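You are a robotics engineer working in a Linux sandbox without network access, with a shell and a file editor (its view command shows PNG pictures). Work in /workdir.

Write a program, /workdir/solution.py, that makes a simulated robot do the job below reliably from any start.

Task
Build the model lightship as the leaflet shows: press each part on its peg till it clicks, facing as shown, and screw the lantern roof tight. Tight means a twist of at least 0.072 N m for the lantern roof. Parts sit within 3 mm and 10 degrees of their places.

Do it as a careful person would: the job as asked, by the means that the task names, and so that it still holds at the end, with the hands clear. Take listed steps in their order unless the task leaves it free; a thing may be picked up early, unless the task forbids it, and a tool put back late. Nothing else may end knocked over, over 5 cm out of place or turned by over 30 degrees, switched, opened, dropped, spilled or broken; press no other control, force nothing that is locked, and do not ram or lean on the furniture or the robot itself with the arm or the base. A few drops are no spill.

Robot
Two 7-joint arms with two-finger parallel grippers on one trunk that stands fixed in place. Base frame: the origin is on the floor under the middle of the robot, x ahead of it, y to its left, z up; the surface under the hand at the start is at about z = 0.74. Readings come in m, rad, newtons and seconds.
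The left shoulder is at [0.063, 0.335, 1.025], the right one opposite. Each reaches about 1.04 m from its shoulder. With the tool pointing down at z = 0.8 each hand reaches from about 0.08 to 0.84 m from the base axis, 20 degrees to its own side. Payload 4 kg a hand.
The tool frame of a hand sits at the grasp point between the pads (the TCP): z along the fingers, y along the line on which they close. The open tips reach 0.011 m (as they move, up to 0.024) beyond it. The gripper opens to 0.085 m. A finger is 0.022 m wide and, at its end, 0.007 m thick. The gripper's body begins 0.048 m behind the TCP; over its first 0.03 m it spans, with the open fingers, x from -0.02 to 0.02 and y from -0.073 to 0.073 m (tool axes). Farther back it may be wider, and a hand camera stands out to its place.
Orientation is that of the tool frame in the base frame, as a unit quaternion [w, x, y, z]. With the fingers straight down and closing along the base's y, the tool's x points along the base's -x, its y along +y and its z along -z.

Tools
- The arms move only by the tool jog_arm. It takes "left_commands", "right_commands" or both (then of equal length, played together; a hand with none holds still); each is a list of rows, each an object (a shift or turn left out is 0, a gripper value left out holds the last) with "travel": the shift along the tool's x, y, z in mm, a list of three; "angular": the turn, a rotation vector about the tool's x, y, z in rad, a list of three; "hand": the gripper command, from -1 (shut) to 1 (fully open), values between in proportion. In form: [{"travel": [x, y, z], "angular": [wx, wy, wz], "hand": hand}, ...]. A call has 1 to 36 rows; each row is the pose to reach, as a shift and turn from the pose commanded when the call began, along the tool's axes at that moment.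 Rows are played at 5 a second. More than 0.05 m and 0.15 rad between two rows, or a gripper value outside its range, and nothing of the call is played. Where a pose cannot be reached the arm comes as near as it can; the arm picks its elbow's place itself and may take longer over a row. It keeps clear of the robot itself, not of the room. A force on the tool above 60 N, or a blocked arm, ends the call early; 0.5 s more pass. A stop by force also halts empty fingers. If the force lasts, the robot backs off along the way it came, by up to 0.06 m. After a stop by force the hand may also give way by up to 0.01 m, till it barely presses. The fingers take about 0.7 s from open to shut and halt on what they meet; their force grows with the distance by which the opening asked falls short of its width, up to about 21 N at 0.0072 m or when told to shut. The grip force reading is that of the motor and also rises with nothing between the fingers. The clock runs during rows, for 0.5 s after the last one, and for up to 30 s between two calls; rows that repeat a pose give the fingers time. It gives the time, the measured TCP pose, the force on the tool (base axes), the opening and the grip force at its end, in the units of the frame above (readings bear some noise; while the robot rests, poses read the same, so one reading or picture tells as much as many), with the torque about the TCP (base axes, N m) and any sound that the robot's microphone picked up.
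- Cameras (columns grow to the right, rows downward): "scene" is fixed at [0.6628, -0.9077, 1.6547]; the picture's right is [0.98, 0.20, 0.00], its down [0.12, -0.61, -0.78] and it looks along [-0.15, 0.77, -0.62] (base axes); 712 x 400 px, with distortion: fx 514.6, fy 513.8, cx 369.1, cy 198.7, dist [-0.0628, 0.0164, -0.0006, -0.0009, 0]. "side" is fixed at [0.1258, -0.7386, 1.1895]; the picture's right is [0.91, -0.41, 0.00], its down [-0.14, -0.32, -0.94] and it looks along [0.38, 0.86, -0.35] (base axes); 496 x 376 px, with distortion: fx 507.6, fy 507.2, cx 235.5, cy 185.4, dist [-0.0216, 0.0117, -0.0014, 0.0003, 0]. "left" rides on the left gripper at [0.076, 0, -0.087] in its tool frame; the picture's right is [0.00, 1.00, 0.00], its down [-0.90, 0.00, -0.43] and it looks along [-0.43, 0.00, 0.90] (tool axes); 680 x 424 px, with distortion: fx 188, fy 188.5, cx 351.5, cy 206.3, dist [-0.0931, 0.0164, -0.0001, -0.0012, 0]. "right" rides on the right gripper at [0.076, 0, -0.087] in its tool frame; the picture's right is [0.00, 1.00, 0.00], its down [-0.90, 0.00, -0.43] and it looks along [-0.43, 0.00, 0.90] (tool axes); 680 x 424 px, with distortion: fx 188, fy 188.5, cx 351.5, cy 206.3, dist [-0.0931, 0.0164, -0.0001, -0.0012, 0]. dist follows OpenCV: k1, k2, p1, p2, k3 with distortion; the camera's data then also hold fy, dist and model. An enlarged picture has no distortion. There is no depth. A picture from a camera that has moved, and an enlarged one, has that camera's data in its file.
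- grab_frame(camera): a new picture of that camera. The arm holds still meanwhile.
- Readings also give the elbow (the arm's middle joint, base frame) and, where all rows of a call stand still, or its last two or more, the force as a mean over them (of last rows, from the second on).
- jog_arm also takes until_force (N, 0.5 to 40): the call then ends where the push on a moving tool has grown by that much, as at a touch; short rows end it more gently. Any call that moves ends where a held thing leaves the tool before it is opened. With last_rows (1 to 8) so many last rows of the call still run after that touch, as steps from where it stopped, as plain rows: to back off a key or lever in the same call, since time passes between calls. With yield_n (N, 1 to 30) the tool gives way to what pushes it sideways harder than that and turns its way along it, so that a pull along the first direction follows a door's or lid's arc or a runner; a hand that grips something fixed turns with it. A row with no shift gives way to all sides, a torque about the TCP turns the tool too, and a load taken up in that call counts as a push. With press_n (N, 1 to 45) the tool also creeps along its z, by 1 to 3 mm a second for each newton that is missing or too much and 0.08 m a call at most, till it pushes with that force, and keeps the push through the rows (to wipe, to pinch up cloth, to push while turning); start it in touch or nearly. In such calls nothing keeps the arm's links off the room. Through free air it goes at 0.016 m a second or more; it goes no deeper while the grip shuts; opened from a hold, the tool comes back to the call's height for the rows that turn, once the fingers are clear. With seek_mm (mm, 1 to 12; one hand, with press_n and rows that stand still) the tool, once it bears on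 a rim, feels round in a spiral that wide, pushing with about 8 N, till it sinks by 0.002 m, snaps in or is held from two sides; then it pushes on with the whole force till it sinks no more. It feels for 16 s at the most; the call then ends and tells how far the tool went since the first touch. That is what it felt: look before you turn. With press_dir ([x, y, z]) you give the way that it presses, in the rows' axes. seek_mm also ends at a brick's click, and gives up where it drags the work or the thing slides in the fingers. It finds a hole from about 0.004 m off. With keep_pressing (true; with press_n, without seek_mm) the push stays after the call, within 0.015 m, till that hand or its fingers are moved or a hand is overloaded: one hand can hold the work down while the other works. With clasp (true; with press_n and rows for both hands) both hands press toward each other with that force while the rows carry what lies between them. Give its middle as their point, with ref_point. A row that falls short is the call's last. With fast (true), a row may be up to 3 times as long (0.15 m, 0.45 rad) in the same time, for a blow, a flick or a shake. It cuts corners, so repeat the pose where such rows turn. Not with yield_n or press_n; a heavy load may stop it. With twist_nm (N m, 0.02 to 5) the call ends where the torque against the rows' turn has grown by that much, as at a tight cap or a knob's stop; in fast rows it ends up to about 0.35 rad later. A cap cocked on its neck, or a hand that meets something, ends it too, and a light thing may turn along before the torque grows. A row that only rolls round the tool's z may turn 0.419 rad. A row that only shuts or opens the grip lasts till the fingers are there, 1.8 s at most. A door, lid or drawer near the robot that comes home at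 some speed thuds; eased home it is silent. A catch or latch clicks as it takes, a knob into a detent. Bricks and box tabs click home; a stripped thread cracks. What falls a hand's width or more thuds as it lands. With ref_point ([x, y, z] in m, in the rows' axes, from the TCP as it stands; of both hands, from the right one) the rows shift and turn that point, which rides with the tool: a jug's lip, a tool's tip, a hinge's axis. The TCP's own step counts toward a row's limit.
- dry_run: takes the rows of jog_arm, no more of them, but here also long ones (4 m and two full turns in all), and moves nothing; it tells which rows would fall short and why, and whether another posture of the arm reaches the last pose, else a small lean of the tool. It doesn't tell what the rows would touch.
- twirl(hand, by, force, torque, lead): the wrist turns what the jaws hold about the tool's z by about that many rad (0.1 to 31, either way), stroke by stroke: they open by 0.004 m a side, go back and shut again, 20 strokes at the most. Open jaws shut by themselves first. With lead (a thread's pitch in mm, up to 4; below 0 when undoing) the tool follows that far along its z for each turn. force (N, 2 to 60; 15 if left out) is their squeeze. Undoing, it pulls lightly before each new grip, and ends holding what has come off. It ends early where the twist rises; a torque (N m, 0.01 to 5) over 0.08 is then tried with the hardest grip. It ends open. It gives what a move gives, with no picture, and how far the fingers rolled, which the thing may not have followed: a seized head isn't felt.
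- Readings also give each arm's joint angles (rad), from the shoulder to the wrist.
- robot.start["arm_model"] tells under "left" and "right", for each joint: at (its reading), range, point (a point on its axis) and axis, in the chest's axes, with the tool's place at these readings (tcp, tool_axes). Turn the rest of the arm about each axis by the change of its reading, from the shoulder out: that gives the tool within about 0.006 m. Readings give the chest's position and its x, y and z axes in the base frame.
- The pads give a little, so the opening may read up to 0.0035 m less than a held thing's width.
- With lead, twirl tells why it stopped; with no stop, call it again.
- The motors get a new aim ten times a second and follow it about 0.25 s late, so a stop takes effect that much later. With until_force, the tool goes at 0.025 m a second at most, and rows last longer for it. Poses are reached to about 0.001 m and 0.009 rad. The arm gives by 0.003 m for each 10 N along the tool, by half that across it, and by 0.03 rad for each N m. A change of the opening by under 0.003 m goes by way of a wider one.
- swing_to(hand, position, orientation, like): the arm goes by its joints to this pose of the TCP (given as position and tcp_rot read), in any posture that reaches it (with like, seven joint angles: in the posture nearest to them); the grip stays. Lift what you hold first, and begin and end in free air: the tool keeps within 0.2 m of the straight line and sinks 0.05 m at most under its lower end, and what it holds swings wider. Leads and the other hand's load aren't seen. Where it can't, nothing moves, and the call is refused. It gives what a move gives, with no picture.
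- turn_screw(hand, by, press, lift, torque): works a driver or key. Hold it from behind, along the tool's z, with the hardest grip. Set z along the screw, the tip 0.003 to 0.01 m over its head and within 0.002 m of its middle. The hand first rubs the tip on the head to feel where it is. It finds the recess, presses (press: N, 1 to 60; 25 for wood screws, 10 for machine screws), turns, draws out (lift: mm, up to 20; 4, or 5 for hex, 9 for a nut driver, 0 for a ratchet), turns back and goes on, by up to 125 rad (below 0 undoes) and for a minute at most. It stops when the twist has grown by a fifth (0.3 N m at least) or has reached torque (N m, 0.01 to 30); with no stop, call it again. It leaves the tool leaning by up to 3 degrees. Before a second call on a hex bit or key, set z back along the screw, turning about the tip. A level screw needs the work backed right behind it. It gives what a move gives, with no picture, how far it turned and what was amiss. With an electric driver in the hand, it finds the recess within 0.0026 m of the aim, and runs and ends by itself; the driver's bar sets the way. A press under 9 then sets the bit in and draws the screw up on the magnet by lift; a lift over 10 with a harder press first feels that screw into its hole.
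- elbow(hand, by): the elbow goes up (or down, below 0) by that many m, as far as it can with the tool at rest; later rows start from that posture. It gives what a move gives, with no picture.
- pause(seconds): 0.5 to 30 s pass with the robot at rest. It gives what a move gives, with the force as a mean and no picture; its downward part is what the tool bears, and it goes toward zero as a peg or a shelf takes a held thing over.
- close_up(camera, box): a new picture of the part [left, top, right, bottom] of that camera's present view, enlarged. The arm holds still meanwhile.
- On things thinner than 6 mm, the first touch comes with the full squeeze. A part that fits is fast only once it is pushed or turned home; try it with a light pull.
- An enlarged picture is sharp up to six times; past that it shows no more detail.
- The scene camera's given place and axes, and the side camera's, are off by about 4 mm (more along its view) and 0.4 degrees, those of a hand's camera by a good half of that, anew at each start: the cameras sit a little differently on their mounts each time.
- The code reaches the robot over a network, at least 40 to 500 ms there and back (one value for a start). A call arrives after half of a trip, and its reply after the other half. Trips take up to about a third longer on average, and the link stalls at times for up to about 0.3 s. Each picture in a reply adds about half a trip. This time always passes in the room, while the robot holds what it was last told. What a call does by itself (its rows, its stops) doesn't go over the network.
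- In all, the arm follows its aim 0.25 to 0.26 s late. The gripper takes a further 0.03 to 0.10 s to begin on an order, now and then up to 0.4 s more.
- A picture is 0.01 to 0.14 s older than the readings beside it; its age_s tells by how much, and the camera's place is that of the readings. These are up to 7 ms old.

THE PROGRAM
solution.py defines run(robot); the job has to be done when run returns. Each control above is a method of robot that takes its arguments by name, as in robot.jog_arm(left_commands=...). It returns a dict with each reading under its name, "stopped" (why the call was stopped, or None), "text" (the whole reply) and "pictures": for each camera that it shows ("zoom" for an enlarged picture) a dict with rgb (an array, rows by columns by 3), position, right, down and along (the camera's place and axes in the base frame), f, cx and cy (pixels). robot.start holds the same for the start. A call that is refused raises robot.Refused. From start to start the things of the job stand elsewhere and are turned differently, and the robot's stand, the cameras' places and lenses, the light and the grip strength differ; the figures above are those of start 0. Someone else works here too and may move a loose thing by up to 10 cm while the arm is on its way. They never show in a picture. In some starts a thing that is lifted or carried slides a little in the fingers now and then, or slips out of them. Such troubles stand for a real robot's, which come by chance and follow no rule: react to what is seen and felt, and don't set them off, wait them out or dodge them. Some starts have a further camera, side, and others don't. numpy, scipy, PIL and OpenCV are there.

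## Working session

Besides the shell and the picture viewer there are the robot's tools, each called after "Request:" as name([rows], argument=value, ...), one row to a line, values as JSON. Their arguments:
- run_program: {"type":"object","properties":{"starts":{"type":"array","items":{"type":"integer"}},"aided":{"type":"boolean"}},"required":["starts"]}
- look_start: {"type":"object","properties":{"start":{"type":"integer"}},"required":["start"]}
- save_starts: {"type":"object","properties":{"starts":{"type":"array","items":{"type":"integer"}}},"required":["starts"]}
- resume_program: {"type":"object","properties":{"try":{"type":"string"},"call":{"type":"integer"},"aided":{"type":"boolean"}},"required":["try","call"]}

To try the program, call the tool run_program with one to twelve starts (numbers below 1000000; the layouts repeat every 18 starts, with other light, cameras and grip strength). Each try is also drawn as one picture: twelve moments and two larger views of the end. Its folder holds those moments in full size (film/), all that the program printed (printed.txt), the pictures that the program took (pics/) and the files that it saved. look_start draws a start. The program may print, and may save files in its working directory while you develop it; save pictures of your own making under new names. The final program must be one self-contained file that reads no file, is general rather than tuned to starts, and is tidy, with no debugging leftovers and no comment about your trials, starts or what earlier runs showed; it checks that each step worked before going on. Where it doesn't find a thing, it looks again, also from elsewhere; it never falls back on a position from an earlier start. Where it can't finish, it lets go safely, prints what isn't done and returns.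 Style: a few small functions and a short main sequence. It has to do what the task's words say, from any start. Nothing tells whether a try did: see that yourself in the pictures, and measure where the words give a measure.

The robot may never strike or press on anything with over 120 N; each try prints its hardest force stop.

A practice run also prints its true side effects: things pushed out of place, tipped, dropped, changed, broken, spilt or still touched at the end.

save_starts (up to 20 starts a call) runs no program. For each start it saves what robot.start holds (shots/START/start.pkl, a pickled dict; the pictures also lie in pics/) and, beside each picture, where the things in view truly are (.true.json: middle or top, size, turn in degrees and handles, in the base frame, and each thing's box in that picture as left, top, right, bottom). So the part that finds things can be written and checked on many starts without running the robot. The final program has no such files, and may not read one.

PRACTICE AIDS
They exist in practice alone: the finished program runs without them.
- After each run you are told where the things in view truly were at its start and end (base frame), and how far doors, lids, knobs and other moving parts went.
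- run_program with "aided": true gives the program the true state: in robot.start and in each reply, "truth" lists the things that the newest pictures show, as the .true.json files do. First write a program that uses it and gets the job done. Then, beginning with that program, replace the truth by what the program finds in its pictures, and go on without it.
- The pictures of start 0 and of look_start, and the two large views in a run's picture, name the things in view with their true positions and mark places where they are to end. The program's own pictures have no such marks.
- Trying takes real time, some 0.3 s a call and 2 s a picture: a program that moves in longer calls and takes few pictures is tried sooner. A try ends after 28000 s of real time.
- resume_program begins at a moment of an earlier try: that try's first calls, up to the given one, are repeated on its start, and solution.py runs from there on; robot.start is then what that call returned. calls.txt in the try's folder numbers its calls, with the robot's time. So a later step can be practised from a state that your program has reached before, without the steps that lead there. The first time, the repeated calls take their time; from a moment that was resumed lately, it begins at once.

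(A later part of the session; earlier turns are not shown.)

Request:
run_program(starts=[21,24,19,20,22,23], aided=true)

```text
start 21: the program ran to its end; ended at 1142 s after 510 calls; force stops 0; side effects: none; picture: runs/016_start21/film.png
truly, at the start (base frame, m): lightship hull middle [0.685, 0.033, 0.771], turned -91.0 degrees; railed gallery middle [0.47, -0.008, 0.746], turned 67.0 degrees; beacon lens middle [0.584, -0.122, 0.749], turned -41.0 degrees; lantern sleeve middle [0.432, -0.092, 0.753], turned 161.0 degrees; deckhouse middle [0.55, 0.118, 0.755], turned -86.0 degrees; windlass middle [0.653, 0.272, 0.75], turned 4.0 degrees; lifeboat middle [0.471, 0.411, 0.747], turned -33.0 degrees; lifeboat middle [0.633, 0.327, 0.747], turned 43.0 degrees; ventilator middle [0.456, 0.355, 0.757], turned -64.0 degrees; ventilator middle [0.577, -0.061, 0.757], turned 45.0 degrees; wheelhouse middle [0.579, 0.014, 0.751], turned 12.0 degrees; ship funnel middle [0.561, 0.237, 0.761], turned 75.0 degrees; fog horn middle [0.698, 0.363, 0.757], turned -78.0 degrees; light tower middle [0.552, 0.323, 0.793], turned 100.0 degrees; lantern roof middle [0.49, -0.213, 0.752], turned 137.0 degrees; mast middle [0.643, -0.24, 0.8], turned -90.0 degrees
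truly, at the end (base frame, m): lightship hull middle [0.685, 0.032, 0.771], turned -91.0 degrees; railed gallery middle [0.684, 0.007, 0.866], turned 81.0 degrees; beacon lens middle [0.684, 0.008, 0.877], turned -17.0 degrees; lantern sleeve middle [0.684, 0.007, 0.877], turned 175.0 degrees; deckhouse middle [0.685, 0.087, 0.805], turned -91.0 degrees; windlass middle [0.683, -0.116, 0.8], turned 90.0 degrees; lifeboat middle [0.666, 0.161, 0.798], turned 90.0 degrees; lifeboat middle [0.706, 0.16, 0.798], turned -90.0 degrees; ventilator middle [0.664, -0.04, 0.807], turned -91.0 degrees; ventilator middle [0.704, -0.04, 0.807], turned -90.0 degrees; wheelhouse middle [0.685, 0.061, 0.823], turned -91.0 degrees; ship funnel middle [0.685, 0.091, 0.833], turned -1.0 degrees; fog horn middle [0.686, 0.121, 0.83], turned -91.0 degrees; light tower middle [0.684, 0.007, 0.844], turned 69.0 degrees; lantern roof middle [0.684, 0.007, 0.902], turned 84.0 degrees; mast middle [0.687, 0.2, 0.844], turned -61.0 degrees

   above (0, 0) [-0.1 0.2 8.6] F [0.2, 0.1, 0.0]  
   push 4 [0.5 0.8 1.9] F [1.4, 0.0, -0.4]  
   push 6 [0.5 0.7 1.9] F [-0.4, 0.2, 0.2]  
   plumb tilt 3.0 strain 0.97 [0.616, 1.14, 0.693, 0.433, -0.637, 1.606, 0.166]
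   twirl z [169.3] M [0.02, -0.02, 0.01] {'stopped': None, 'fingers rolled': 15.359, 'strokes': 6}
   twirl z [169.8] M [-0.01, -0.03, -0.02] {'stopped': 'the twist at the wrist rose to the torque asked for', 'fingers rolled': 3.159, 'strokes': 4}
   after like 0.81 dz [-0.3] 0.82 vs true [0.4 0.9 0.0]
== 14 buoy call 434 t 981.4 real 2004 right final cost 0.2 tilt 0.0 w [18.0 32.0] head -0.0 29.4 at [577.7 -302.4]
   pre 0.44 d [-0.2 0.2] 0.0
   grip [17.6] off [0.6 0.5 -0.9] F [0.2, -0.1, 0.4]
   load d [-0.4 0.1 0.0] [-0.0 -0.2 0.0] like 0.32 open [17.6]
   load d [-0.0 0.0 0.0] [-0.0 -0.1 -0.0] like 0.34 open [17.6]
   ship d [-0.6 -0.1] like 0.58 peg [-0.0 -0.0 0.0] sup 0.10
   above (0, 0) [0.5 0.3 9.4] F [-0.2, 0.2, 0.5]  
   push 7 [-0.6 -0.2 1.4] F [-0.4, 0.2, 0.1] free 
   push 10 [-0.3 0.1 0.2] F [0.3, -1.0, 0.4]  snap
   after like 0.45 dz [1.2] 0.51
== 15 mast call 459 t 1030.2 real 2078 left final cost 6.5 tilt 24.0 w [12.0 26.0] head -45.0 -15.7 at [643.3 -239.1]
   pre 0.62 0.15 d [-0.3 -0.4] 0.0 vs true [-0.0 0.5 -0.2]
   grip [11.6] off [0.5 -0.5 -0.7] F [0.9, -0.8, 0.0]
   load d [-0.1 -0.2 0.0] [1.4 -0.0 -0.0] like 0.50 open [11.6] vs true [-0.3 0.4 -0.2]
   load d [-0.0 -0.1 -0.0] [1.1 0.3 -0.0] like 0.36 open [11.6] vs true [-0.1 0.3 -0.3]
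   ship d [0.4 -0.1] like 0.57 peg [0.1 0.1 -0.0] sup 0.11
   above (0, 0) [0.1 -0.1 13.6] F [0.9, 0.0, 0.4]  
   push 7 [-0.1 -0.1 5.3] F [-1.1, -0.2, -0.5] free 
   push 10 [0.8 0.0 -0.2] F [-1.2, 0.1, 1.5]  snap
   after like 0.61 dz [-0.7] 0.62 vs true [-0.5 1.1 -0.1]
== 16 mast call 484 t 1087.0 real 2158 right final cost 2.0 tilt 0.0 w [12.0 26.0] head 15.0 29.3 at [707.4 -239.1]
   pre 0.53 0.05 d [-0.6 -0.0] -0.0 vs true [19.8 -439.1 -44.1]
   grip [11.9] off [-0.1 -0.3 0.6] F [-0.7, -0.5, 0.9]
   load d [-0.0 -0.1 0.0] [3.1 -1.4 0.0] like 0.51 open [11.9] vs true [19.8 -439.4 -44.1]
   load d [-0.0 -0.0 -0.0] [0.4 -0.5 0.0] like 0.50 open [11.9] vs true [-3.7 -279.9 43.4]
   ship d [0.0 0.0] like 0.42 peg [0.0 0.0 -0.0] sup 0.40
   above (0, 0) [-0.4 -0.1 12.8] F [0.8, 0.0, 0.3]  
   push 7 [-0.1 -0.3 6.3] F [-0.2, -1.3, -0.1] free 
   push 10 [0.4 -0.1 -0.1] F [-1.7, -0.1, 1.3]  snap
   after like 0.54 dz [0.2] 0.55 vs true [-3.7 -279.0 -0.1]
calls 510 t 1141.9 real 2237

start 24: the program ran to its end; ended at 207 s after 108 calls; force stops 0; side effects: none; picture: runs/016_start24/film.png
truly, at the start (base frame, m): lightship hull middle [0.681, 0.028, 0.771], turned -87.0 degrees; railed gallery middle [0.548, -0.04, 0.746], turned 175.0 degrees; beacon lens middle [0.587, -0.258, 0.749], turned 109.0 degrees; lantern sleeve middle [0.428, -0.075, 0.753], turned -102.0 degrees; deckhouse middle [0.523, 0.055, 0.755], turned -97.0 degrees; windlass middle [0.905, 0.32, 0.75], turned 8.0 degrees; lifeboat middle [0.555, 0.247, 0.747], turned -103.0 degrees; lifeboat middle [0.493, 0.408, 0.747], turned 76.0 degrees; ventilator middle [0.437, 0.003, 0.757], turned -46.0 degrees; ventilator middle [0.727, 0.284, 0.757], turned -59.0 degrees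; wheelhouse middle [0.705, 0.394, 0.751], turned 10.0 degrees; ship funnel middle [0.535, 0.158, 0.761], turned -138.0 degrees; fog horn middle [0.654, 0.333, 0.757], turned -9.0 degrees; light tower middle [0.446, 0.248, 0.793], turned -143.0 degrees; lantern roof middle [0.512, -0.172, 0.752], turned -80.0 degrees; mast middle [0.643, -0.24, 0.8], turned -90.0 degrees
truly, at the end (base frame, m): lightship hull middle [0.681, 0.028, 0.771], turned -87.0 degrees; railed gallery middle [0.548, -0.04, 0.746], turned 175.0 degrees; beacon lens middle [0.587, -0.258, 0.749], turned 109.0 degrees; lantern sleeve middle [0.428, -0.075, 0.753], turned -102.0 degrees; deckhouse middle [0.523, 0.055, 0.755], turned -97.0 degrees; windlass middle [0.905, 0.32, 0.75], turned 8.0 degrees; lifeboat middle [0.555, 0.247, 0.747], turned -103.0 degrees; lifeboat middle [0.493, 0.408, 0.747], turned 76.0 degrees; ventilator middle [0.437, 0.003, 0.757], turned -46.0 degrees; ventilator middle [0.727, 0.284, 0.757], turned -59.0 degrees; wheelhouse middle [0.705, 0.394, 0.751], turned 10.0 degrees; ship funnel middle [0.535, 0.158, 0.761], turned -138.0 degrees; fog horn middle [0.654, 0.333, 0.757], turned -9.0 degrees; light tower middle [0.446, 0.248, 0.793], turned -143.0 degrees; lantern roof middle [0.512, -0.172, 0.752], turned -80.0 degrees; mast middle [0.643, -0.24, 0.8], turned -90.0 degrees
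   scene ship [681.8 28.1] -87.5 missing [] t 60.3 real 484
== 0 windlass call 40 t 60.3 real 520
no windlass is in sight and in reach
   scene ship [681.8 28.1] -87.4 missing [] t 133.0 real 727
== 0 windlass call 74 t 133.0 real 740
no windlass is in sight and in reach
   scene ship [681.8 28.1] -87.5 missing [] t 207.1 real 925
== 0 windlass call 108 t 207.1 real 938
no windlass is in sight and in reach
halted
calls 108 t 207.1 real 939

start 19: the program ran to its end; ended at 919 s after 491 calls; force stops 0; side effects: none; picture: runs/016_start19/film.png
truly, at the start (base frame, m): lightship hull middle [0.506, 0.009, 0.771], turned -91.0 degrees; railed gallery middle [0.387, 0.014, 0.746], turned -141.0 degrees; beacon lens middle [0.353, -0.069, 0.749], turned -125.0 degrees; lantern sleeve middle [0.371, -0.229, 0.753], turned 70.0 degrees; deckhouse middle [0.641, 0.393, 0.755], turned 129.0 degrees; windlass middle [0.577, 0.296, 0.75], turned 60.0 degrees; lifeboat middle [0.301, 0.401, 0.747], turned 4.0 degrees; lifeboat middle [0.321, 0.205, 0.747], turned 165.0 degrees; ventilator middle [0.455, 0.257, 0.757], turned 59.0 degrees; ventilator middle [0.299, -0.032, 0.757], turned 87.0 degrees; wheelhouse middle [0.467, 0.315, 0.751], turned 54.0 degrees; ship funnel middle [0.399, 0.157, 0.761], turned -141.0 degrees; fog horn middle [0.35, 0.256, 0.757], turned -52.0 degrees; light tower middle [0.35, 0.077, 0.793], turned 88.0 degrees; lantern roof middle [0.608, -0.196, 0.752], turned -1.0 degrees; mast middle [0.443, -0.24, 0.8], turned -90.0 degrees
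truly, at the end (base frame, m): lightship hull middle [0.506, 0.009, 0.771], turned -91.0 degrees; railed gallery middle [0.506, -0.015, 0.866], turned -127.0 degrees; beacon lens middle [0.506, -0.016, 0.877], turned -147.0 degrees; lantern sleeve middle [0.506, -0.015, 0.877], turned 84.0 degrees; deckhouse middle [0.507, 0.064, 0.805], turned -90.0 degrees; windlass middle [0.504, -0.139, 0.8], turned 89.0 degrees; lifeboat middle [0.488, 0.138, 0.798], turned -90.0 degrees; lifeboat middle [0.528, 0.137, 0.798], turned 88.0 degrees; ventilator middle [0.485, -0.063, 0.807], turned -91.0 degrees; ventilator middle [0.525, -0.063, 0.807], turned -90.0 degrees; wheelhouse middle [0.507, 0.038, 0.823], turned -90.0 degrees; ship funnel middle [0.507, 0.068, 0.833], turned 158.0 degrees; fog horn middle [0.507, 0.098, 0.83], turned -92.0 degrees; light tower middle [0.506, -0.016, 0.844], turned 86.0 degrees; lantern roof middle [0.506, -0.016, 0.902], turned 6.0 degrees; mast middle [0.509, 0.177, 0.844], turned -31.0 degrees
7, 'strokes': 6}
   twirl z [170.1] M [0.03, -0.01, 0.03] {'stopped': 'the twist at the wrist rose to the torque asked for', 'fingers rolled': 2.356, 'strokes': 3}
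   after like 0.75 dz [0.0] 0.75 vs true [-1.3 -0.4 0.0]
== 14 buoy call 394 t 745.9 real 1705 right final cost 1.3 tilt 0.0 w [18.0 32.0] head 45.0 29.0 at [275.0 -130.7]
   pre 0.57 d [-0.8 -0.4] 0.0
   grip [17.8] off [0.1 0.1 -0.1] F [0.6, 0.2, 0.5]
   load d [-0.3 0.1 0.0] [0.0 -0.2 0.0] like 0.55 open [17.8]
   load d [0.0 -0.0 0.0] [-0.0 -0.1 -0.0] like 0.43 open [17.8]
   ship d [-0.0 -0.6] like 0.64 peg [-0.1 -0.1 0.0] sup 0.14
   above (0, 0) [0.4 -0.1 8.3] F [0.2, 0.9, 0.0]  
   push 7 [-0.3 0.0 2.1] F [-2.2, -0.9, -0.3] free 
   push 10 [-0.6 -0.1 0.1] F [-0.6, -2.5, 1.1]  snap
   after like 0.31 dz [1.3] 0.38
== 15 mast call 420 t 789.6 real 1788 right RELAY cost 4.3 tilt 0.0 w [12.0 26.0] head 15.0 45.0 at [442.5 -240.7]
   pre 0.51 0.06 d [-0.4 -0.2] -0.0 vs true [-0.9 -0.8 -0.1]
   grip [11.7] off [-0.5 0.3 0.3] F [-0.4, 0.3, -0.2]
   load d [-0.7 0.1 0.0] [0.1 -1.8 -0.0] like 0.49 open [11.7] vs true [-1.7 -0.9 -0.1]
== 15 mast call 438 t 827.8 real 1846 left final cost 0.1 tilt 0.0 w [12.0 26.0] head -45.0 -16.0 at [350.8 -0.1]
   pre 0.66 0.07 d [0.5 1.5] 0.0 vs true [-0.7 0.4 -0.1]
   grip [11.7] off [0.1 0.2 -0.2] F [0.4, 0.7, -0.2]
   load d [0.4 0.4 -0.0] [2.8 -0.1 0.0] like 0.51 open [11.7] vs true [-1.2 0.3 -0.2]
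   load d [-0.0 0.1 0.0] [1.4 -0.5 0.0] like 0.50 open [11.7] vs true [-1.0 -0.3 0.0]
   ship d [0.7 1.2] like 0.50 peg [-0.1 -0.1 0.0] sup 0.36
   above (0, 0) [-0.1 0.7 13.3] F [0.1, 0.3, -0.2]  
   push 7 [-0.1 -0.4 5.9] F [-1.2, 2.2, 0.8] free 
   push 10 [0.2 0.2 -0.1] F [0.0, 0.3, 0.8]  snap
   after like 0.65 dz [0.4] 0.62 vs true [-0.4 0.2 -0.1]
== 16 mast call 463 t 872.5 real 1919 right final cost 0.0 tilt 0.0 w [12.0 26.0] head 15.0 29.0 at [506.5 -240.8]
   pre 0.48 0.07 d [-0.7 -0.1] -0.0 vs true [-3.2 -417.9 -44.1]
   grip [11.7] off [-0.1 -0.1 0.1] F [0.1, -0.3, 0.6]
   load d [0.2 -0.1 -0.0] [0.4 -0.8 -0.0] like 0.49 open [11.7] vs true [-3.0 -417.9 -44.1]
   load d [-0.0 0.0 -0.0] [0.5 -0.2 -0.0] like 0.47 open [11.7] vs true [-4.8 -279.8 43.7]
   ship d [-0.5 -0.3] like 0.50 peg [-0.3 -0.5 0.0] sup 0.30
   above (0, 0) [0.2 -0.3 13.3] F [0.5, 0.0, -0.7]  
   push 7 [-0.0 -0.1 5.8] F [0.1, -0.1, -1.5] free 
   push 10 [-0.1 0.0 0.5] F [-0.3, -0.6, 0.5]  snap
   after like 0.58 dz [0.2] 0.62 vs true [-5.9 -280.8 -0.1]
calls 491 t 919.4 real 1989

start 20: the program ran to its end; ended at 453 s after 254 calls; force stops 0; side effects: ls wheelhouse is still touched; picture: runs/016_start20/film.png
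truly, at the start (base frame, m): lightship hull middle [0.49, 0.03, 0.771], turned -90.0 degrees; railed gallery middle [0.369, -0.199, 0.746], turned -164.0 degrees; beacon lens middle [0.284, -0.26, 0.749], turned -18.0 degrees; lantern sleeve middle [0.632, -0.231, 0.753], turned 11.0 degrees; deckhouse middle [0.347, 0.13, 0.755], turned 180.0 degrees; windlass middle [0.328, 0.318, 0.75], turned 22.0 degrees; lifeboat middle [0.536, 0.282, 0.747], turned 114.0 degrees; lifeboat middle [0.346, 0.218, 0.747], turned -65.0 degrees; ventilator middle [0.313, -0.093, 0.757], turned -148.0 degrees; ventilator middle [0.349, -0.081, 0.757], turned 119.0 degrees; wheelhouse middle [0.406, 0.411, 0.751], turned 174.0 degrees; ship funnel middle [0.265, 0.199, 0.761], turned -21.0 degrees; fog horn middle [0.596, 0.338, 0.757], turned -64.0 degrees; light tower middle [0.319, -0.004, 0.793], turned -88.0 degrees; lantern roof middle [0.522, -0.293, 0.752], turned 56.0 degrees; mast middle [0.443, -0.24, 0.8], turned -90.0 degrees
truly, at the end (base frame, m): lightship hull middle [0.49, 0.03, 0.771], turned -90.0 degrees; railed gallery middle [0.369, -0.199, 0.746], turned -164.0 degrees; beacon lens middle [0.284, -0.26, 0.749], turned -18.0 degrees; lantern sleeve middle [0.632, -0.231, 0.753], turned 11.0 degrees; deckhouse middle [0.322, 0.137, 0.785], turned -44.0 degrees; windlass middle [0.49, -0.118, 0.8], turned 90.0 degrees; lifeboat middle [0.51, 0.158, 0.798], turned 90.0 degrees; lifeboat middle [0.47, 0.158, 0.798], turned -90.0 degrees; ventilator middle [0.47, -0.042, 0.807], turned -89.0 degrees; ventilator middle [0.51, -0.042, 0.807], turned -90.0 degrees; wheelhouse middle [0.341, 0.118, 0.803], turned 135.0 degrees; ship funnel middle [0.319, 0.139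, 0.813], turned -36.0 degrees; fog horn middle [0.298, 0.16, 0.809], turned -46.0 degrees; light tower middle [0.319, -0.004, 0.793], turned -88.0 degrees; lantern roof middle [0.522, -0.293, 0.752], turned 56.0 degrees; mast middle [0.443, -0.24, 0.8], turned -90.0 degrees
.4]  snap
   after like 0.81 dz [-1.5] 0.91 vs true [-0.2 0.2 -0.5] -0.1
== 6 fog horn call 185 t 321.8 real 983 left final cost 4.4 tilt 8.0 w [18.5 32.5] head 26.7 -0.1 at [596.1 336.1]
   pre 0.47 0.17 d [-0.3 -0.8] -0.6 vs true [-1.4 -0.2 0.2] 0.1
   grip [18.6] off [-0.5 -0.3 0.0] F [-0.8, 0.2, -0.3]
   load d [-0.1 -0.1 0.0] [-0.0 -0.0 12.2] like 0.33 open [18.6] vs true [-1.5 -0.4 -0.8] 0.8
   load d [0.0 0.0 0.0] [-0.0 -0.1 -6.5] like 0.52 open [18.6] vs true [-1.3 -0.4 -0.6] 0.5
   ship d [-0.5 0.1] like 0.56 peg [0.0 0.0 -0.0] sup 0.01
   above (0, 0) [0.2 -0.2 7.8] F [-0.2, 0.8, -0.6]  
   push 7 [-0.8 0.5 3.8] F [-1.1, 1.4, 0.3]  
   push 10 [-0.4 0.1 -0.0] F [-1.5, 2.4, 1.2]  snap
   after like 0.31 dz [1.4] 0.49 vs true [-0.7 -1.1 -0.8] 0.9
== 7 funnel call 207 t 359.8 real 1044 left final cost 2.8 tilt 8.0 w [19.0 33.0] head -30.0 -90.1 at [264.8 199.8]
   pre 0.72 d [-0.4 -0.2] 0.0 vs true [-0.6 0.6 0.1]
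   grip [18.7] off [0.6 1.0 0.4] F [0.1, 0.4, -0.1]
   load d [-0.5 1.0 0.0] [-0.1 -0.4 -0.0] like 0.67 open [18.7] vs true [-1.6 0.7 0.1]
   load d [0.0 -0.0 0.0] [-0.1 -0.6 -0.0] like 0.58 open [18.7] vs true [-0.3 1.3 -0.2]
   ship d [0.1 0.3] like 0.63 peg [0.2 0.1 -0.0] sup 0.24
   above (0, 0) [-0.1 -0.3 8.7] F [0.1, -0.3, -0.3]  
   push 7 [0.3 0.1 1.5] F [-0.5, -1.0, -0.8] free 
   push 10 [-0.3 -0.2 0.1] F [-0.1, -0.2, 1.1]  snap
   after like 0.63 dz [0.0] 0.64 vs true [-0.3 0.5 0.1]
== 8 wheelhouse call 227 t 391.1 real 1103 left final cost 9.0 tilt 24.0 w [34.0 48.0] head -5.5 -90.2 at [405.2 411.7]
no clear way 4.8
   ! 230 elbow  {'left hand out of reach, approached as far as the arm can': 'row 1'}
   pre 0.70 d [-0.1 -0.2] -0.3 vs true [-1.0 0.6 -0.0] 0.2
   grip [34.0] off [-0.3 -0.4 0.4] F [0.2, 0.3, 0.6]
   load d [-0.2 -0.5 0.0] [-0.0 0.1 9.2] like 0.67 open [34.0] vs true [-1.2 0.1 -0.0] -0.3
   load d [-0.6 0.3 0.0] [-0.1 -0.4 2.2] like 0.59 open [34.0] vs true [0.1 0.6 0.1] -0.0
   ship d [-0.0 -0.8] like 0.47 peg [0.0 0.0 -0.0] sup 0.25
   above (0, 0) [0.2 -0.3 8.9] F [0.7, -0.7, -0.3]  
   push 7 [-0.2 0.7 1.9] F [3.3, -0.8, -1.1] free 
   ! 244 jog_arm  {'heard': 'snap, pop'}
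   push 10 [0.5 0.2 -0.0] F [1.2, -0.4, 0.5]  snap, pop
   push 14 [-0.0 0.1 0.2] F [1.4, -0.3, 0.9]  
   push 18 [0.1 0.1 0.0] F [-3.3, 2.1, 15.0] free 
   push 22 [-0.0 0.2 0.0] F [-5.9, 4.3, 29.8] free 
the wheelhouse does not go home
the left arm was stopped on its way
the left arm was stopped on its way
halted
calls 254 t 453.4 real 1199

start 22: the program ran to its end; ended at 413 s after 243 calls; force stops 0; side effects: ls funnel is still touched; picture: runs/016_start22/film.png
truly, at the start (base frame, m): lightship hull middle [0.522, 0.055, 0.771], turned -90.0 degrees; railed gallery middle [0.345, -0.2, 0.746], turned 52.0 degrees; beacon lens middle [0.38, 0.088, 0.749], turned -174.0 degrees; lantern sleeve middle [0.419, -0.106, 0.753], turned -58.0 degrees; deckhouse middle [0.366, 0.391, 0.755], turned -105.0 degrees; windlass middle [0.54, 0.394, 0.75], turned 166.0 degrees; lifeboat middle [0.313, -0.034, 0.747], turned -135.0 degrees; lifeboat middle [0.649, 0.326, 0.747], turned -24.0 degrees; ventilator middle [0.355, 0.26, 0.757], turned 111.0 degrees; ventilator middle [0.531, 0.316, 0.757], turned -19.0 degrees; wheelhouse middle [0.329, 0.086, 0.751], turned -61.0 degrees; ship funnel middle [0.388, 0.149, 0.761], turned -48.0 degrees; fog horn middle [0.404, 0.298, 0.757], turned 155.0 degrees; light tower middle [0.32, 0.308, 0.793], turned -42.0 degrees; lantern roof middle [0.361, -0.099, 0.752], turned 167.0 degrees; mast middle [0.493, -0.19, 0.8], turned -90.0 degrees
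truly, at the end (base frame, m): lightship hull middle [0.522, 0.056, 0.771], turned -90.0 degrees; railed gallery middle [0.345, -0.2, 0.746], turned 52.0 degrees; beacon lens middle [0.38, 0.088, 0.749], turned -174.0 degrees; lantern sleeve middle [0.419, -0.106, 0.753], turned -58.0 degrees; deckhouse middle [0.374, 0.216, 0.785], turned -14.0 degrees; windlass middle [0.522, -0.092, 0.8], turned 90.0 degrees; lifeboat middle [0.542, 0.184, 0.798], turned -89.0 degrees; lifeboat middle [0.502, 0.184, 0.798], turned -90.0 degrees; ventilator middle [0.502, -0.017, 0.807], turned -90.0 degrees; ventilator middle [0.542, -0.017, 0.807], turned -85.0 degrees; wheelhouse middle [0.329, 0.086, 0.751], turned -61.0 degrees; ship funnel middle [0.371, 0.217, 0.813], turned -31.0 degrees; fog horn middle [0.342, 0.224, 0.809], turned -14.0 degrees; light tower middle [0.32, 0.308, 0.793], turned -42.0 degrees; lantern roof middle [0.361, -0.099, 0.752], turned 167.0 degrees; mast middle [0.493, -0.19, 0.8], turned -90.0 degrees
.9] F [0.1, 0.8, 0.1]  
   push 7 [0.8 -0.4 0.8] F [2.1, -0.5, 1.9] free 
   push 10 [0.3 0.5 -0.2] F [1.1, 0.0, 1.1]  snap
   after like 0.75 dz [-2.2] 0.93 vs true [-1.0 1.5 -0.5] -0.8
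== 5 lifeboat call 163 t 281.4 real 923 left final cost 2.2 tilt 8.0 w [15.6 29.6] head -22.9 -89.8 at [647.6 326.9]
   pre 0.91 d [1.1 -0.1] -0.9 vs true [-0.3 0.8 0.5] 0.3
   grip [15.1] off [-0.1 0.9 0.2] F [-0.1, 0.0, 0.7]
   load d [0.4 0.7 -0.0] [-0.0 -0.2 16.2] like 0.66 open [15.1] vs true [0.3 0.3 -0.5] 0.2
   load d [-0.1 -0.1 -0.0] [0.0 -0.2 4.8] like 0.78 open [15.1] vs true [-0.6 0.6 -0.5] 0.2
   ship d [-0.2 0.0] like 0.66 peg [0.1 -0.4 -0.0] sup 0.38
   above (0, 0) [-0.1 -0.4 7.1] F [-0.9, 0.1, -0.2]  
   push 7 [0.6 0.2 -0.3] F [1.3, -2.7, 2.9] free snap
   push 10 [0.0 -0.1 -0.4] F [0.5, -0.5, -0.7]  snap
   after like 0.84 dz [-1.9] 0.92 vs true [-0.7 1.6 -0.5] 0.2
== 6 fog horn call 187 t 317.4 real 980 left final cost 5.2 tilt 8.0 w [18.5 32.5] head -115.4 0.2 at [399.6 300.0]
   pre 0.69 0.26 d [1.4 0.5] 0.5 vs true [-0.5 1.4 0.2] 0.1
   grip [18.3] off [0.3 0.0 0.7] F [0.0, -0.9, -0.6]
   load d [0.4 -0.2 -0.0] [-0.1 0.1 -0.9] like 0.61 open [18.3] vs true [-0.8 1.1 -0.8] 0.0
   load d [0.0 -0.1 -0.0] [-0.1 0.2 -6.8] like 0.58 open [18.3] vs true [-0.6 0.2 0.2] 0.0
   ship d [-0.7 -0.5] like 0.56 peg [0.0 -0.0 -0.0] sup 0.14
   above (0, 0) [0.2 0.1 7.5] F [0.0, 1.5, 0.3]  
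   push 7 [0.0 0.3 1.9] F [0.4, 2.7, 0.7] free 
   push 10 [0.3 0.6 0.9] F [1.9, 1.6, 0.0]  snap
   after like 0.32 dz [0.0] 0.29 vs true [-1.3 -0.1 -0.7] 0.1
== 7 funnel call 212 t 355.7 real 1042 left final cost 0.4 tilt 0.0 w [19.0 33.0] head -30.0 -89.9 at [386.7 149.2]
   pre 0.63 d [0.4 -0.0] 0.0 vs true [-0.9 0.2 0.1]
   grip [18.6] off [0.3 0.7 0.4] F [0.3, -0.4, 1.1]
   load d [-0.3 0.7 -0.0] [-0.1 -0.4 -0.0] like 0.64 open [18.6] vs true [-0.8 0.9 0.1]
   load d [0.0 0.0 0.0] [0.0 -0.5 0.0] like 0.60 open [18.6] vs true [-0.4 0.7 0.3]
   ship d [0.2 0.3] like 0.73 peg [0.1 0.1 -0.0] sup 0.32
   above (0, 0) [-0.3 -0.2 8.6] F [-0.6, -0.7, -0.5]  
   push 7 [-0.1 -0.1 2.6] F [0.3, -3.2, 0.3] free 
   ! 232 jog_arm  {'heard': 'snap, pop'}
   push 10 [-0.2 0.1 0.1] F [0.0, -3.3, -0.8]  snap, pop
   push 14 [0.2 0.4 0.1] F [0.7, -1.4, 1.5]  
   push 18 [0.0 0.1 0.0] F [-5.5, 2.8, 15.0] free 
   push 22 [0.2 0.2 -2.4] F [-5.9, 0.7, 23.0] free 
the funnel does not go home
the left arm was stopped on its way
the left arm was stopped on its way
halted
calls 243 t 412.8 real 1138

start 23: the program ran to its end; ended at 1086 s after 595 calls; force stops 0; side effects: none; picture: runs/016_start23/film.png
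truly, at the start (base frame, m): lightship hull middle [0.605, 0.036, 0.771], turned -88.0 degrees; railed gallery middle [0.487, -0.175, 0.746], turned 86.0 degrees; beacon lens middle [0.411, -0.078, 0.749], turned -163.0 degrees; lantern sleeve middle [0.592, -0.306, 0.753], turned 50.0 degrees; deckhouse middle [0.455, 0.171, 0.755], turned 159.0 degrees; windlass middle [0.469, 0.233, 0.75], turned -66.0 degrees; lifeboat middle [0.588, 0.399, 0.747], turned 56.0 degrees; lifeboat middle [0.63, 0.325, 0.747], turned 84.0 degrees; ventilator middle [0.34, 0.259, 0.757], turned -138.0 degrees; ventilator middle [0.486, 0.003, 0.757], turned -53.0 degrees; wheelhouse middle [0.42, 0.072, 0.751], turned 117.0 degrees; ship funnel middle [0.761, 0.291, 0.761], turned 54.0 degrees; fog horn middle [0.363, 0.197, 0.757], turned -136.0 degrees; light tower middle [0.336, 0.094, 0.793], turned 108.0 degrees; lantern roof middle [0.352, -0.214, 0.752], turned 9.0 degrees; mast middle [0.543, -0.24, 0.8], turned -90.0 degrees
truly, at the end (base frame, m): lightship hull middle [0.604, 0.036, 0.771], turned -88.0 degrees; railed gallery middle [0.605, 0.012, 0.866], turned 103.0 degrees; beacon lens middle [0.606, 0.012, 0.877], turned -162.0 degrees; lantern sleeve middle [0.605, 0.012, 0.877], turned 54.0 degrees; deckhouse middle [0.602, 0.091, 0.805], turned -88.0 degrees; windlass middle [0.61, -0.111, 0.8], turned -87.0 degrees; lifeboat middle [0.579, 0.164, 0.798], turned 93.0 degrees; lifeboat middle [0.619, 0.165, 0.798], turned -88.0 degrees; ventilator middle [0.587, -0.037, 0.807], turned -88.0 degrees; ventilator middle [0.627, -0.035, 0.807], turned -87.0 degrees; wheelhouse middle [0.603, 0.065, 0.823], turned 93.0 degrees; ship funnel middle [0.602, 0.095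, 0.833], turned 57.0 degrees; fog horn middle [0.601, 0.125, 0.83], turned -89.0 degrees; light tower middle [0.605, 0.012, 0.844], turned 124.0 degrees; lantern roof middle [0.605, 0.012, 0.902], turned 2.0 degrees; mast middle [0.609, -0.075, 0.844], turned -71.0 degrees
  above (0, 0) [-0.2 0.3 8.1] F [0.9, -0.5, -0.5]  
   push 4 [0.1 -0.0 1.8] F [-2.5, -1.3, 0.2]  
   push 6 [0.1 -0.0 1.7] F [0.5, -1.0, 0.5]  
   plumb tilt 0.3 strain 0.77 [0.792, 0.972, 0.672, 0.852, -0.543, 1.459, 0.26]
   twirl z [168.9] M [-0.03, -0.01, -0.06] {'stopped': None, 'fingers rolled': 15.708, 'strokes': 6}
   twirl z [169.0] M [0.01, 0.0, -0.03] {'stopped': 'the twist at the wrist rose to the torque asked for', 'fingers rolled': 3.194, 'strokes': 4}
   after like 0.77 dz [-0.3] 0.77 vs true [-0.9 -1.4 -0.0]
== 14 buoy call 517 t 957.6 real 2131 right final cost 0.2 tilt 0.0 w [18.0 32.0] head 30.0 32.4 at [477.1 -108.4]
   pre 0.56 d [-0.3 -0.5] -0.0
   grip [18.2] off [-0.5 0.8 0.3] F [0.2, -0.2, -0.1]
   load d [-0.4 0.8 0.0] [0.0 -0.2 0.0] like 0.55 open [18.2]
   load d [0.1 0.0 0.0] [-0.1 -0.1 -0.0] like 0.43 open [18.2]
   ship d [-0.3 -0.2] like 0.63 peg [-0.0 -0.0 0.0] sup 0.12
   above (0, 0) [0.5 -0.0 9.1] F [0.2, 0.0, 0.0]  
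   push 7 [-0.2 -0.0 1.7] F [-3.2, -0.2, 1.6] free 
   push 10 [-0.4 -0.2 0.2] F [-1.4, 0.4, 1.1]  snap
   after like 0.27 dz [1.3] 0.30
== 15 mast call 543 t 997.3 real 2205 right final cost 4.7 tilt 16.0 w [12.0 26.0] head 15.0 47.4 at [606.1 -240.4]
   pre 0.50 0.04 d [-0.1 -0.5] -0.0 vs true [63.0 -0.9 -0.1]
   grip [11.5] off [-0.1 -0.0 0.2] F [-0.4, 0.2, 0.0]
   load d [0.4 -0.2 0.0] [0.6 -0.8 -0.0] like 0.48 open [11.5] vs true [63.3 -1.0 -0.1]
   load d [0.0 -0.0 -0.0] [-0.2 -0.5 -0.0] like 0.34 open [11.5] vs true [45.4 435.3 87.6]
   ship d [0.3 0.5] like 0.59 peg [-0.0 -0.0 0.0] sup 0.34
   above (0, 0) [0.3 0.7 14.1] F [-0.4, 0.2, 0.5]  
   push 7 [-0.2 -0.3 3.1] F [-0.1, 0.1, -0.7] free 
   push 10 [1.3 -0.3 0.4] F [-3.1, -1.2, 8.4] free snap
   after like 0.56 dz [0.7] 0.54 vs true [53.2 443.9 43.8]
== 16 mast call 567 t 1038.9 real 2272 right final cost 0.2 tilt 0.0 w [12.0 26.0] head 15.0 32.4 at [542.2 -240.3]
   pre 0.51 0.18 d [-0.3 -0.4] -0.0 vs true [-1.1 -0.7 -0.1]
   grip [11.4] off [0.1 1.1 -0.1] F [0.0, 0.7, -0.2]
   load d [0.2 0.5 -0.0] [-2.1 0.2 0.0] like 0.47 open [11.4] vs true [-1.1 -1.1 -0.1]
   load d [0.1 0.0 0.0] [-5.1 -1.6 -0.0] like 0.55 open [11.4] vs true [-0.8 -0.6 -0.1]
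   ship d [-0.1 0.6] like 0.46 peg [-0.2 -0.4 0.0] sup 0.21
   above (0, 0) [1.2 -0.4 13.1] F [0.4, 0.6, -1.0]  
   push 7 [-1.3 0.4 5.8] F [0.2, -0.3, 0.0] free 
   push 10 [1.2 -0.6 -0.1] F [0.3, -0.9, 1.0]  snap
   after like 0.60 dz [0.2] 0.60 vs true [-1.0 -1.1 -0.1]
calls 595 t 1085.5 real 2344
```

```bash
cd /workdir; ls; wc -l src/*.py harness.py; cat mk.sh
```

```text
allfake.sh
ba.py
cfg.json
colours.py
dev.py
ed.py
exp1.py
exp2.py
exp3.py
fake.py
fit3.py
fit3b.py
fithull.py
fithull2.py
fitparts.py
harness.py
lay.py
lib0.py
mk.sh
mkfound.py
mont.py
pads.py
pfit.py
pics
runfake.py
runs
short.sh
shots
solution.py
src
src_old1
start0
tground.py
tmp
tplan.py
tsearch.py
v
  167 src/a_geom.py
  132 src/b_models.py
  270 src/c_fit.py
  156 src/d_hand.py
  135 src/e_scene.py
  143 src/f_plan.py
   76 src/g_look.py
  177 src/h_work.py
   33 src/z_main.py
   90 harness.py
 1379 total
cd /workdir; cat src/*.py harness.py > solution.py; echo "${1:-{\}}" > cfg.json; cat cfg.json; python -c "import solution"
```

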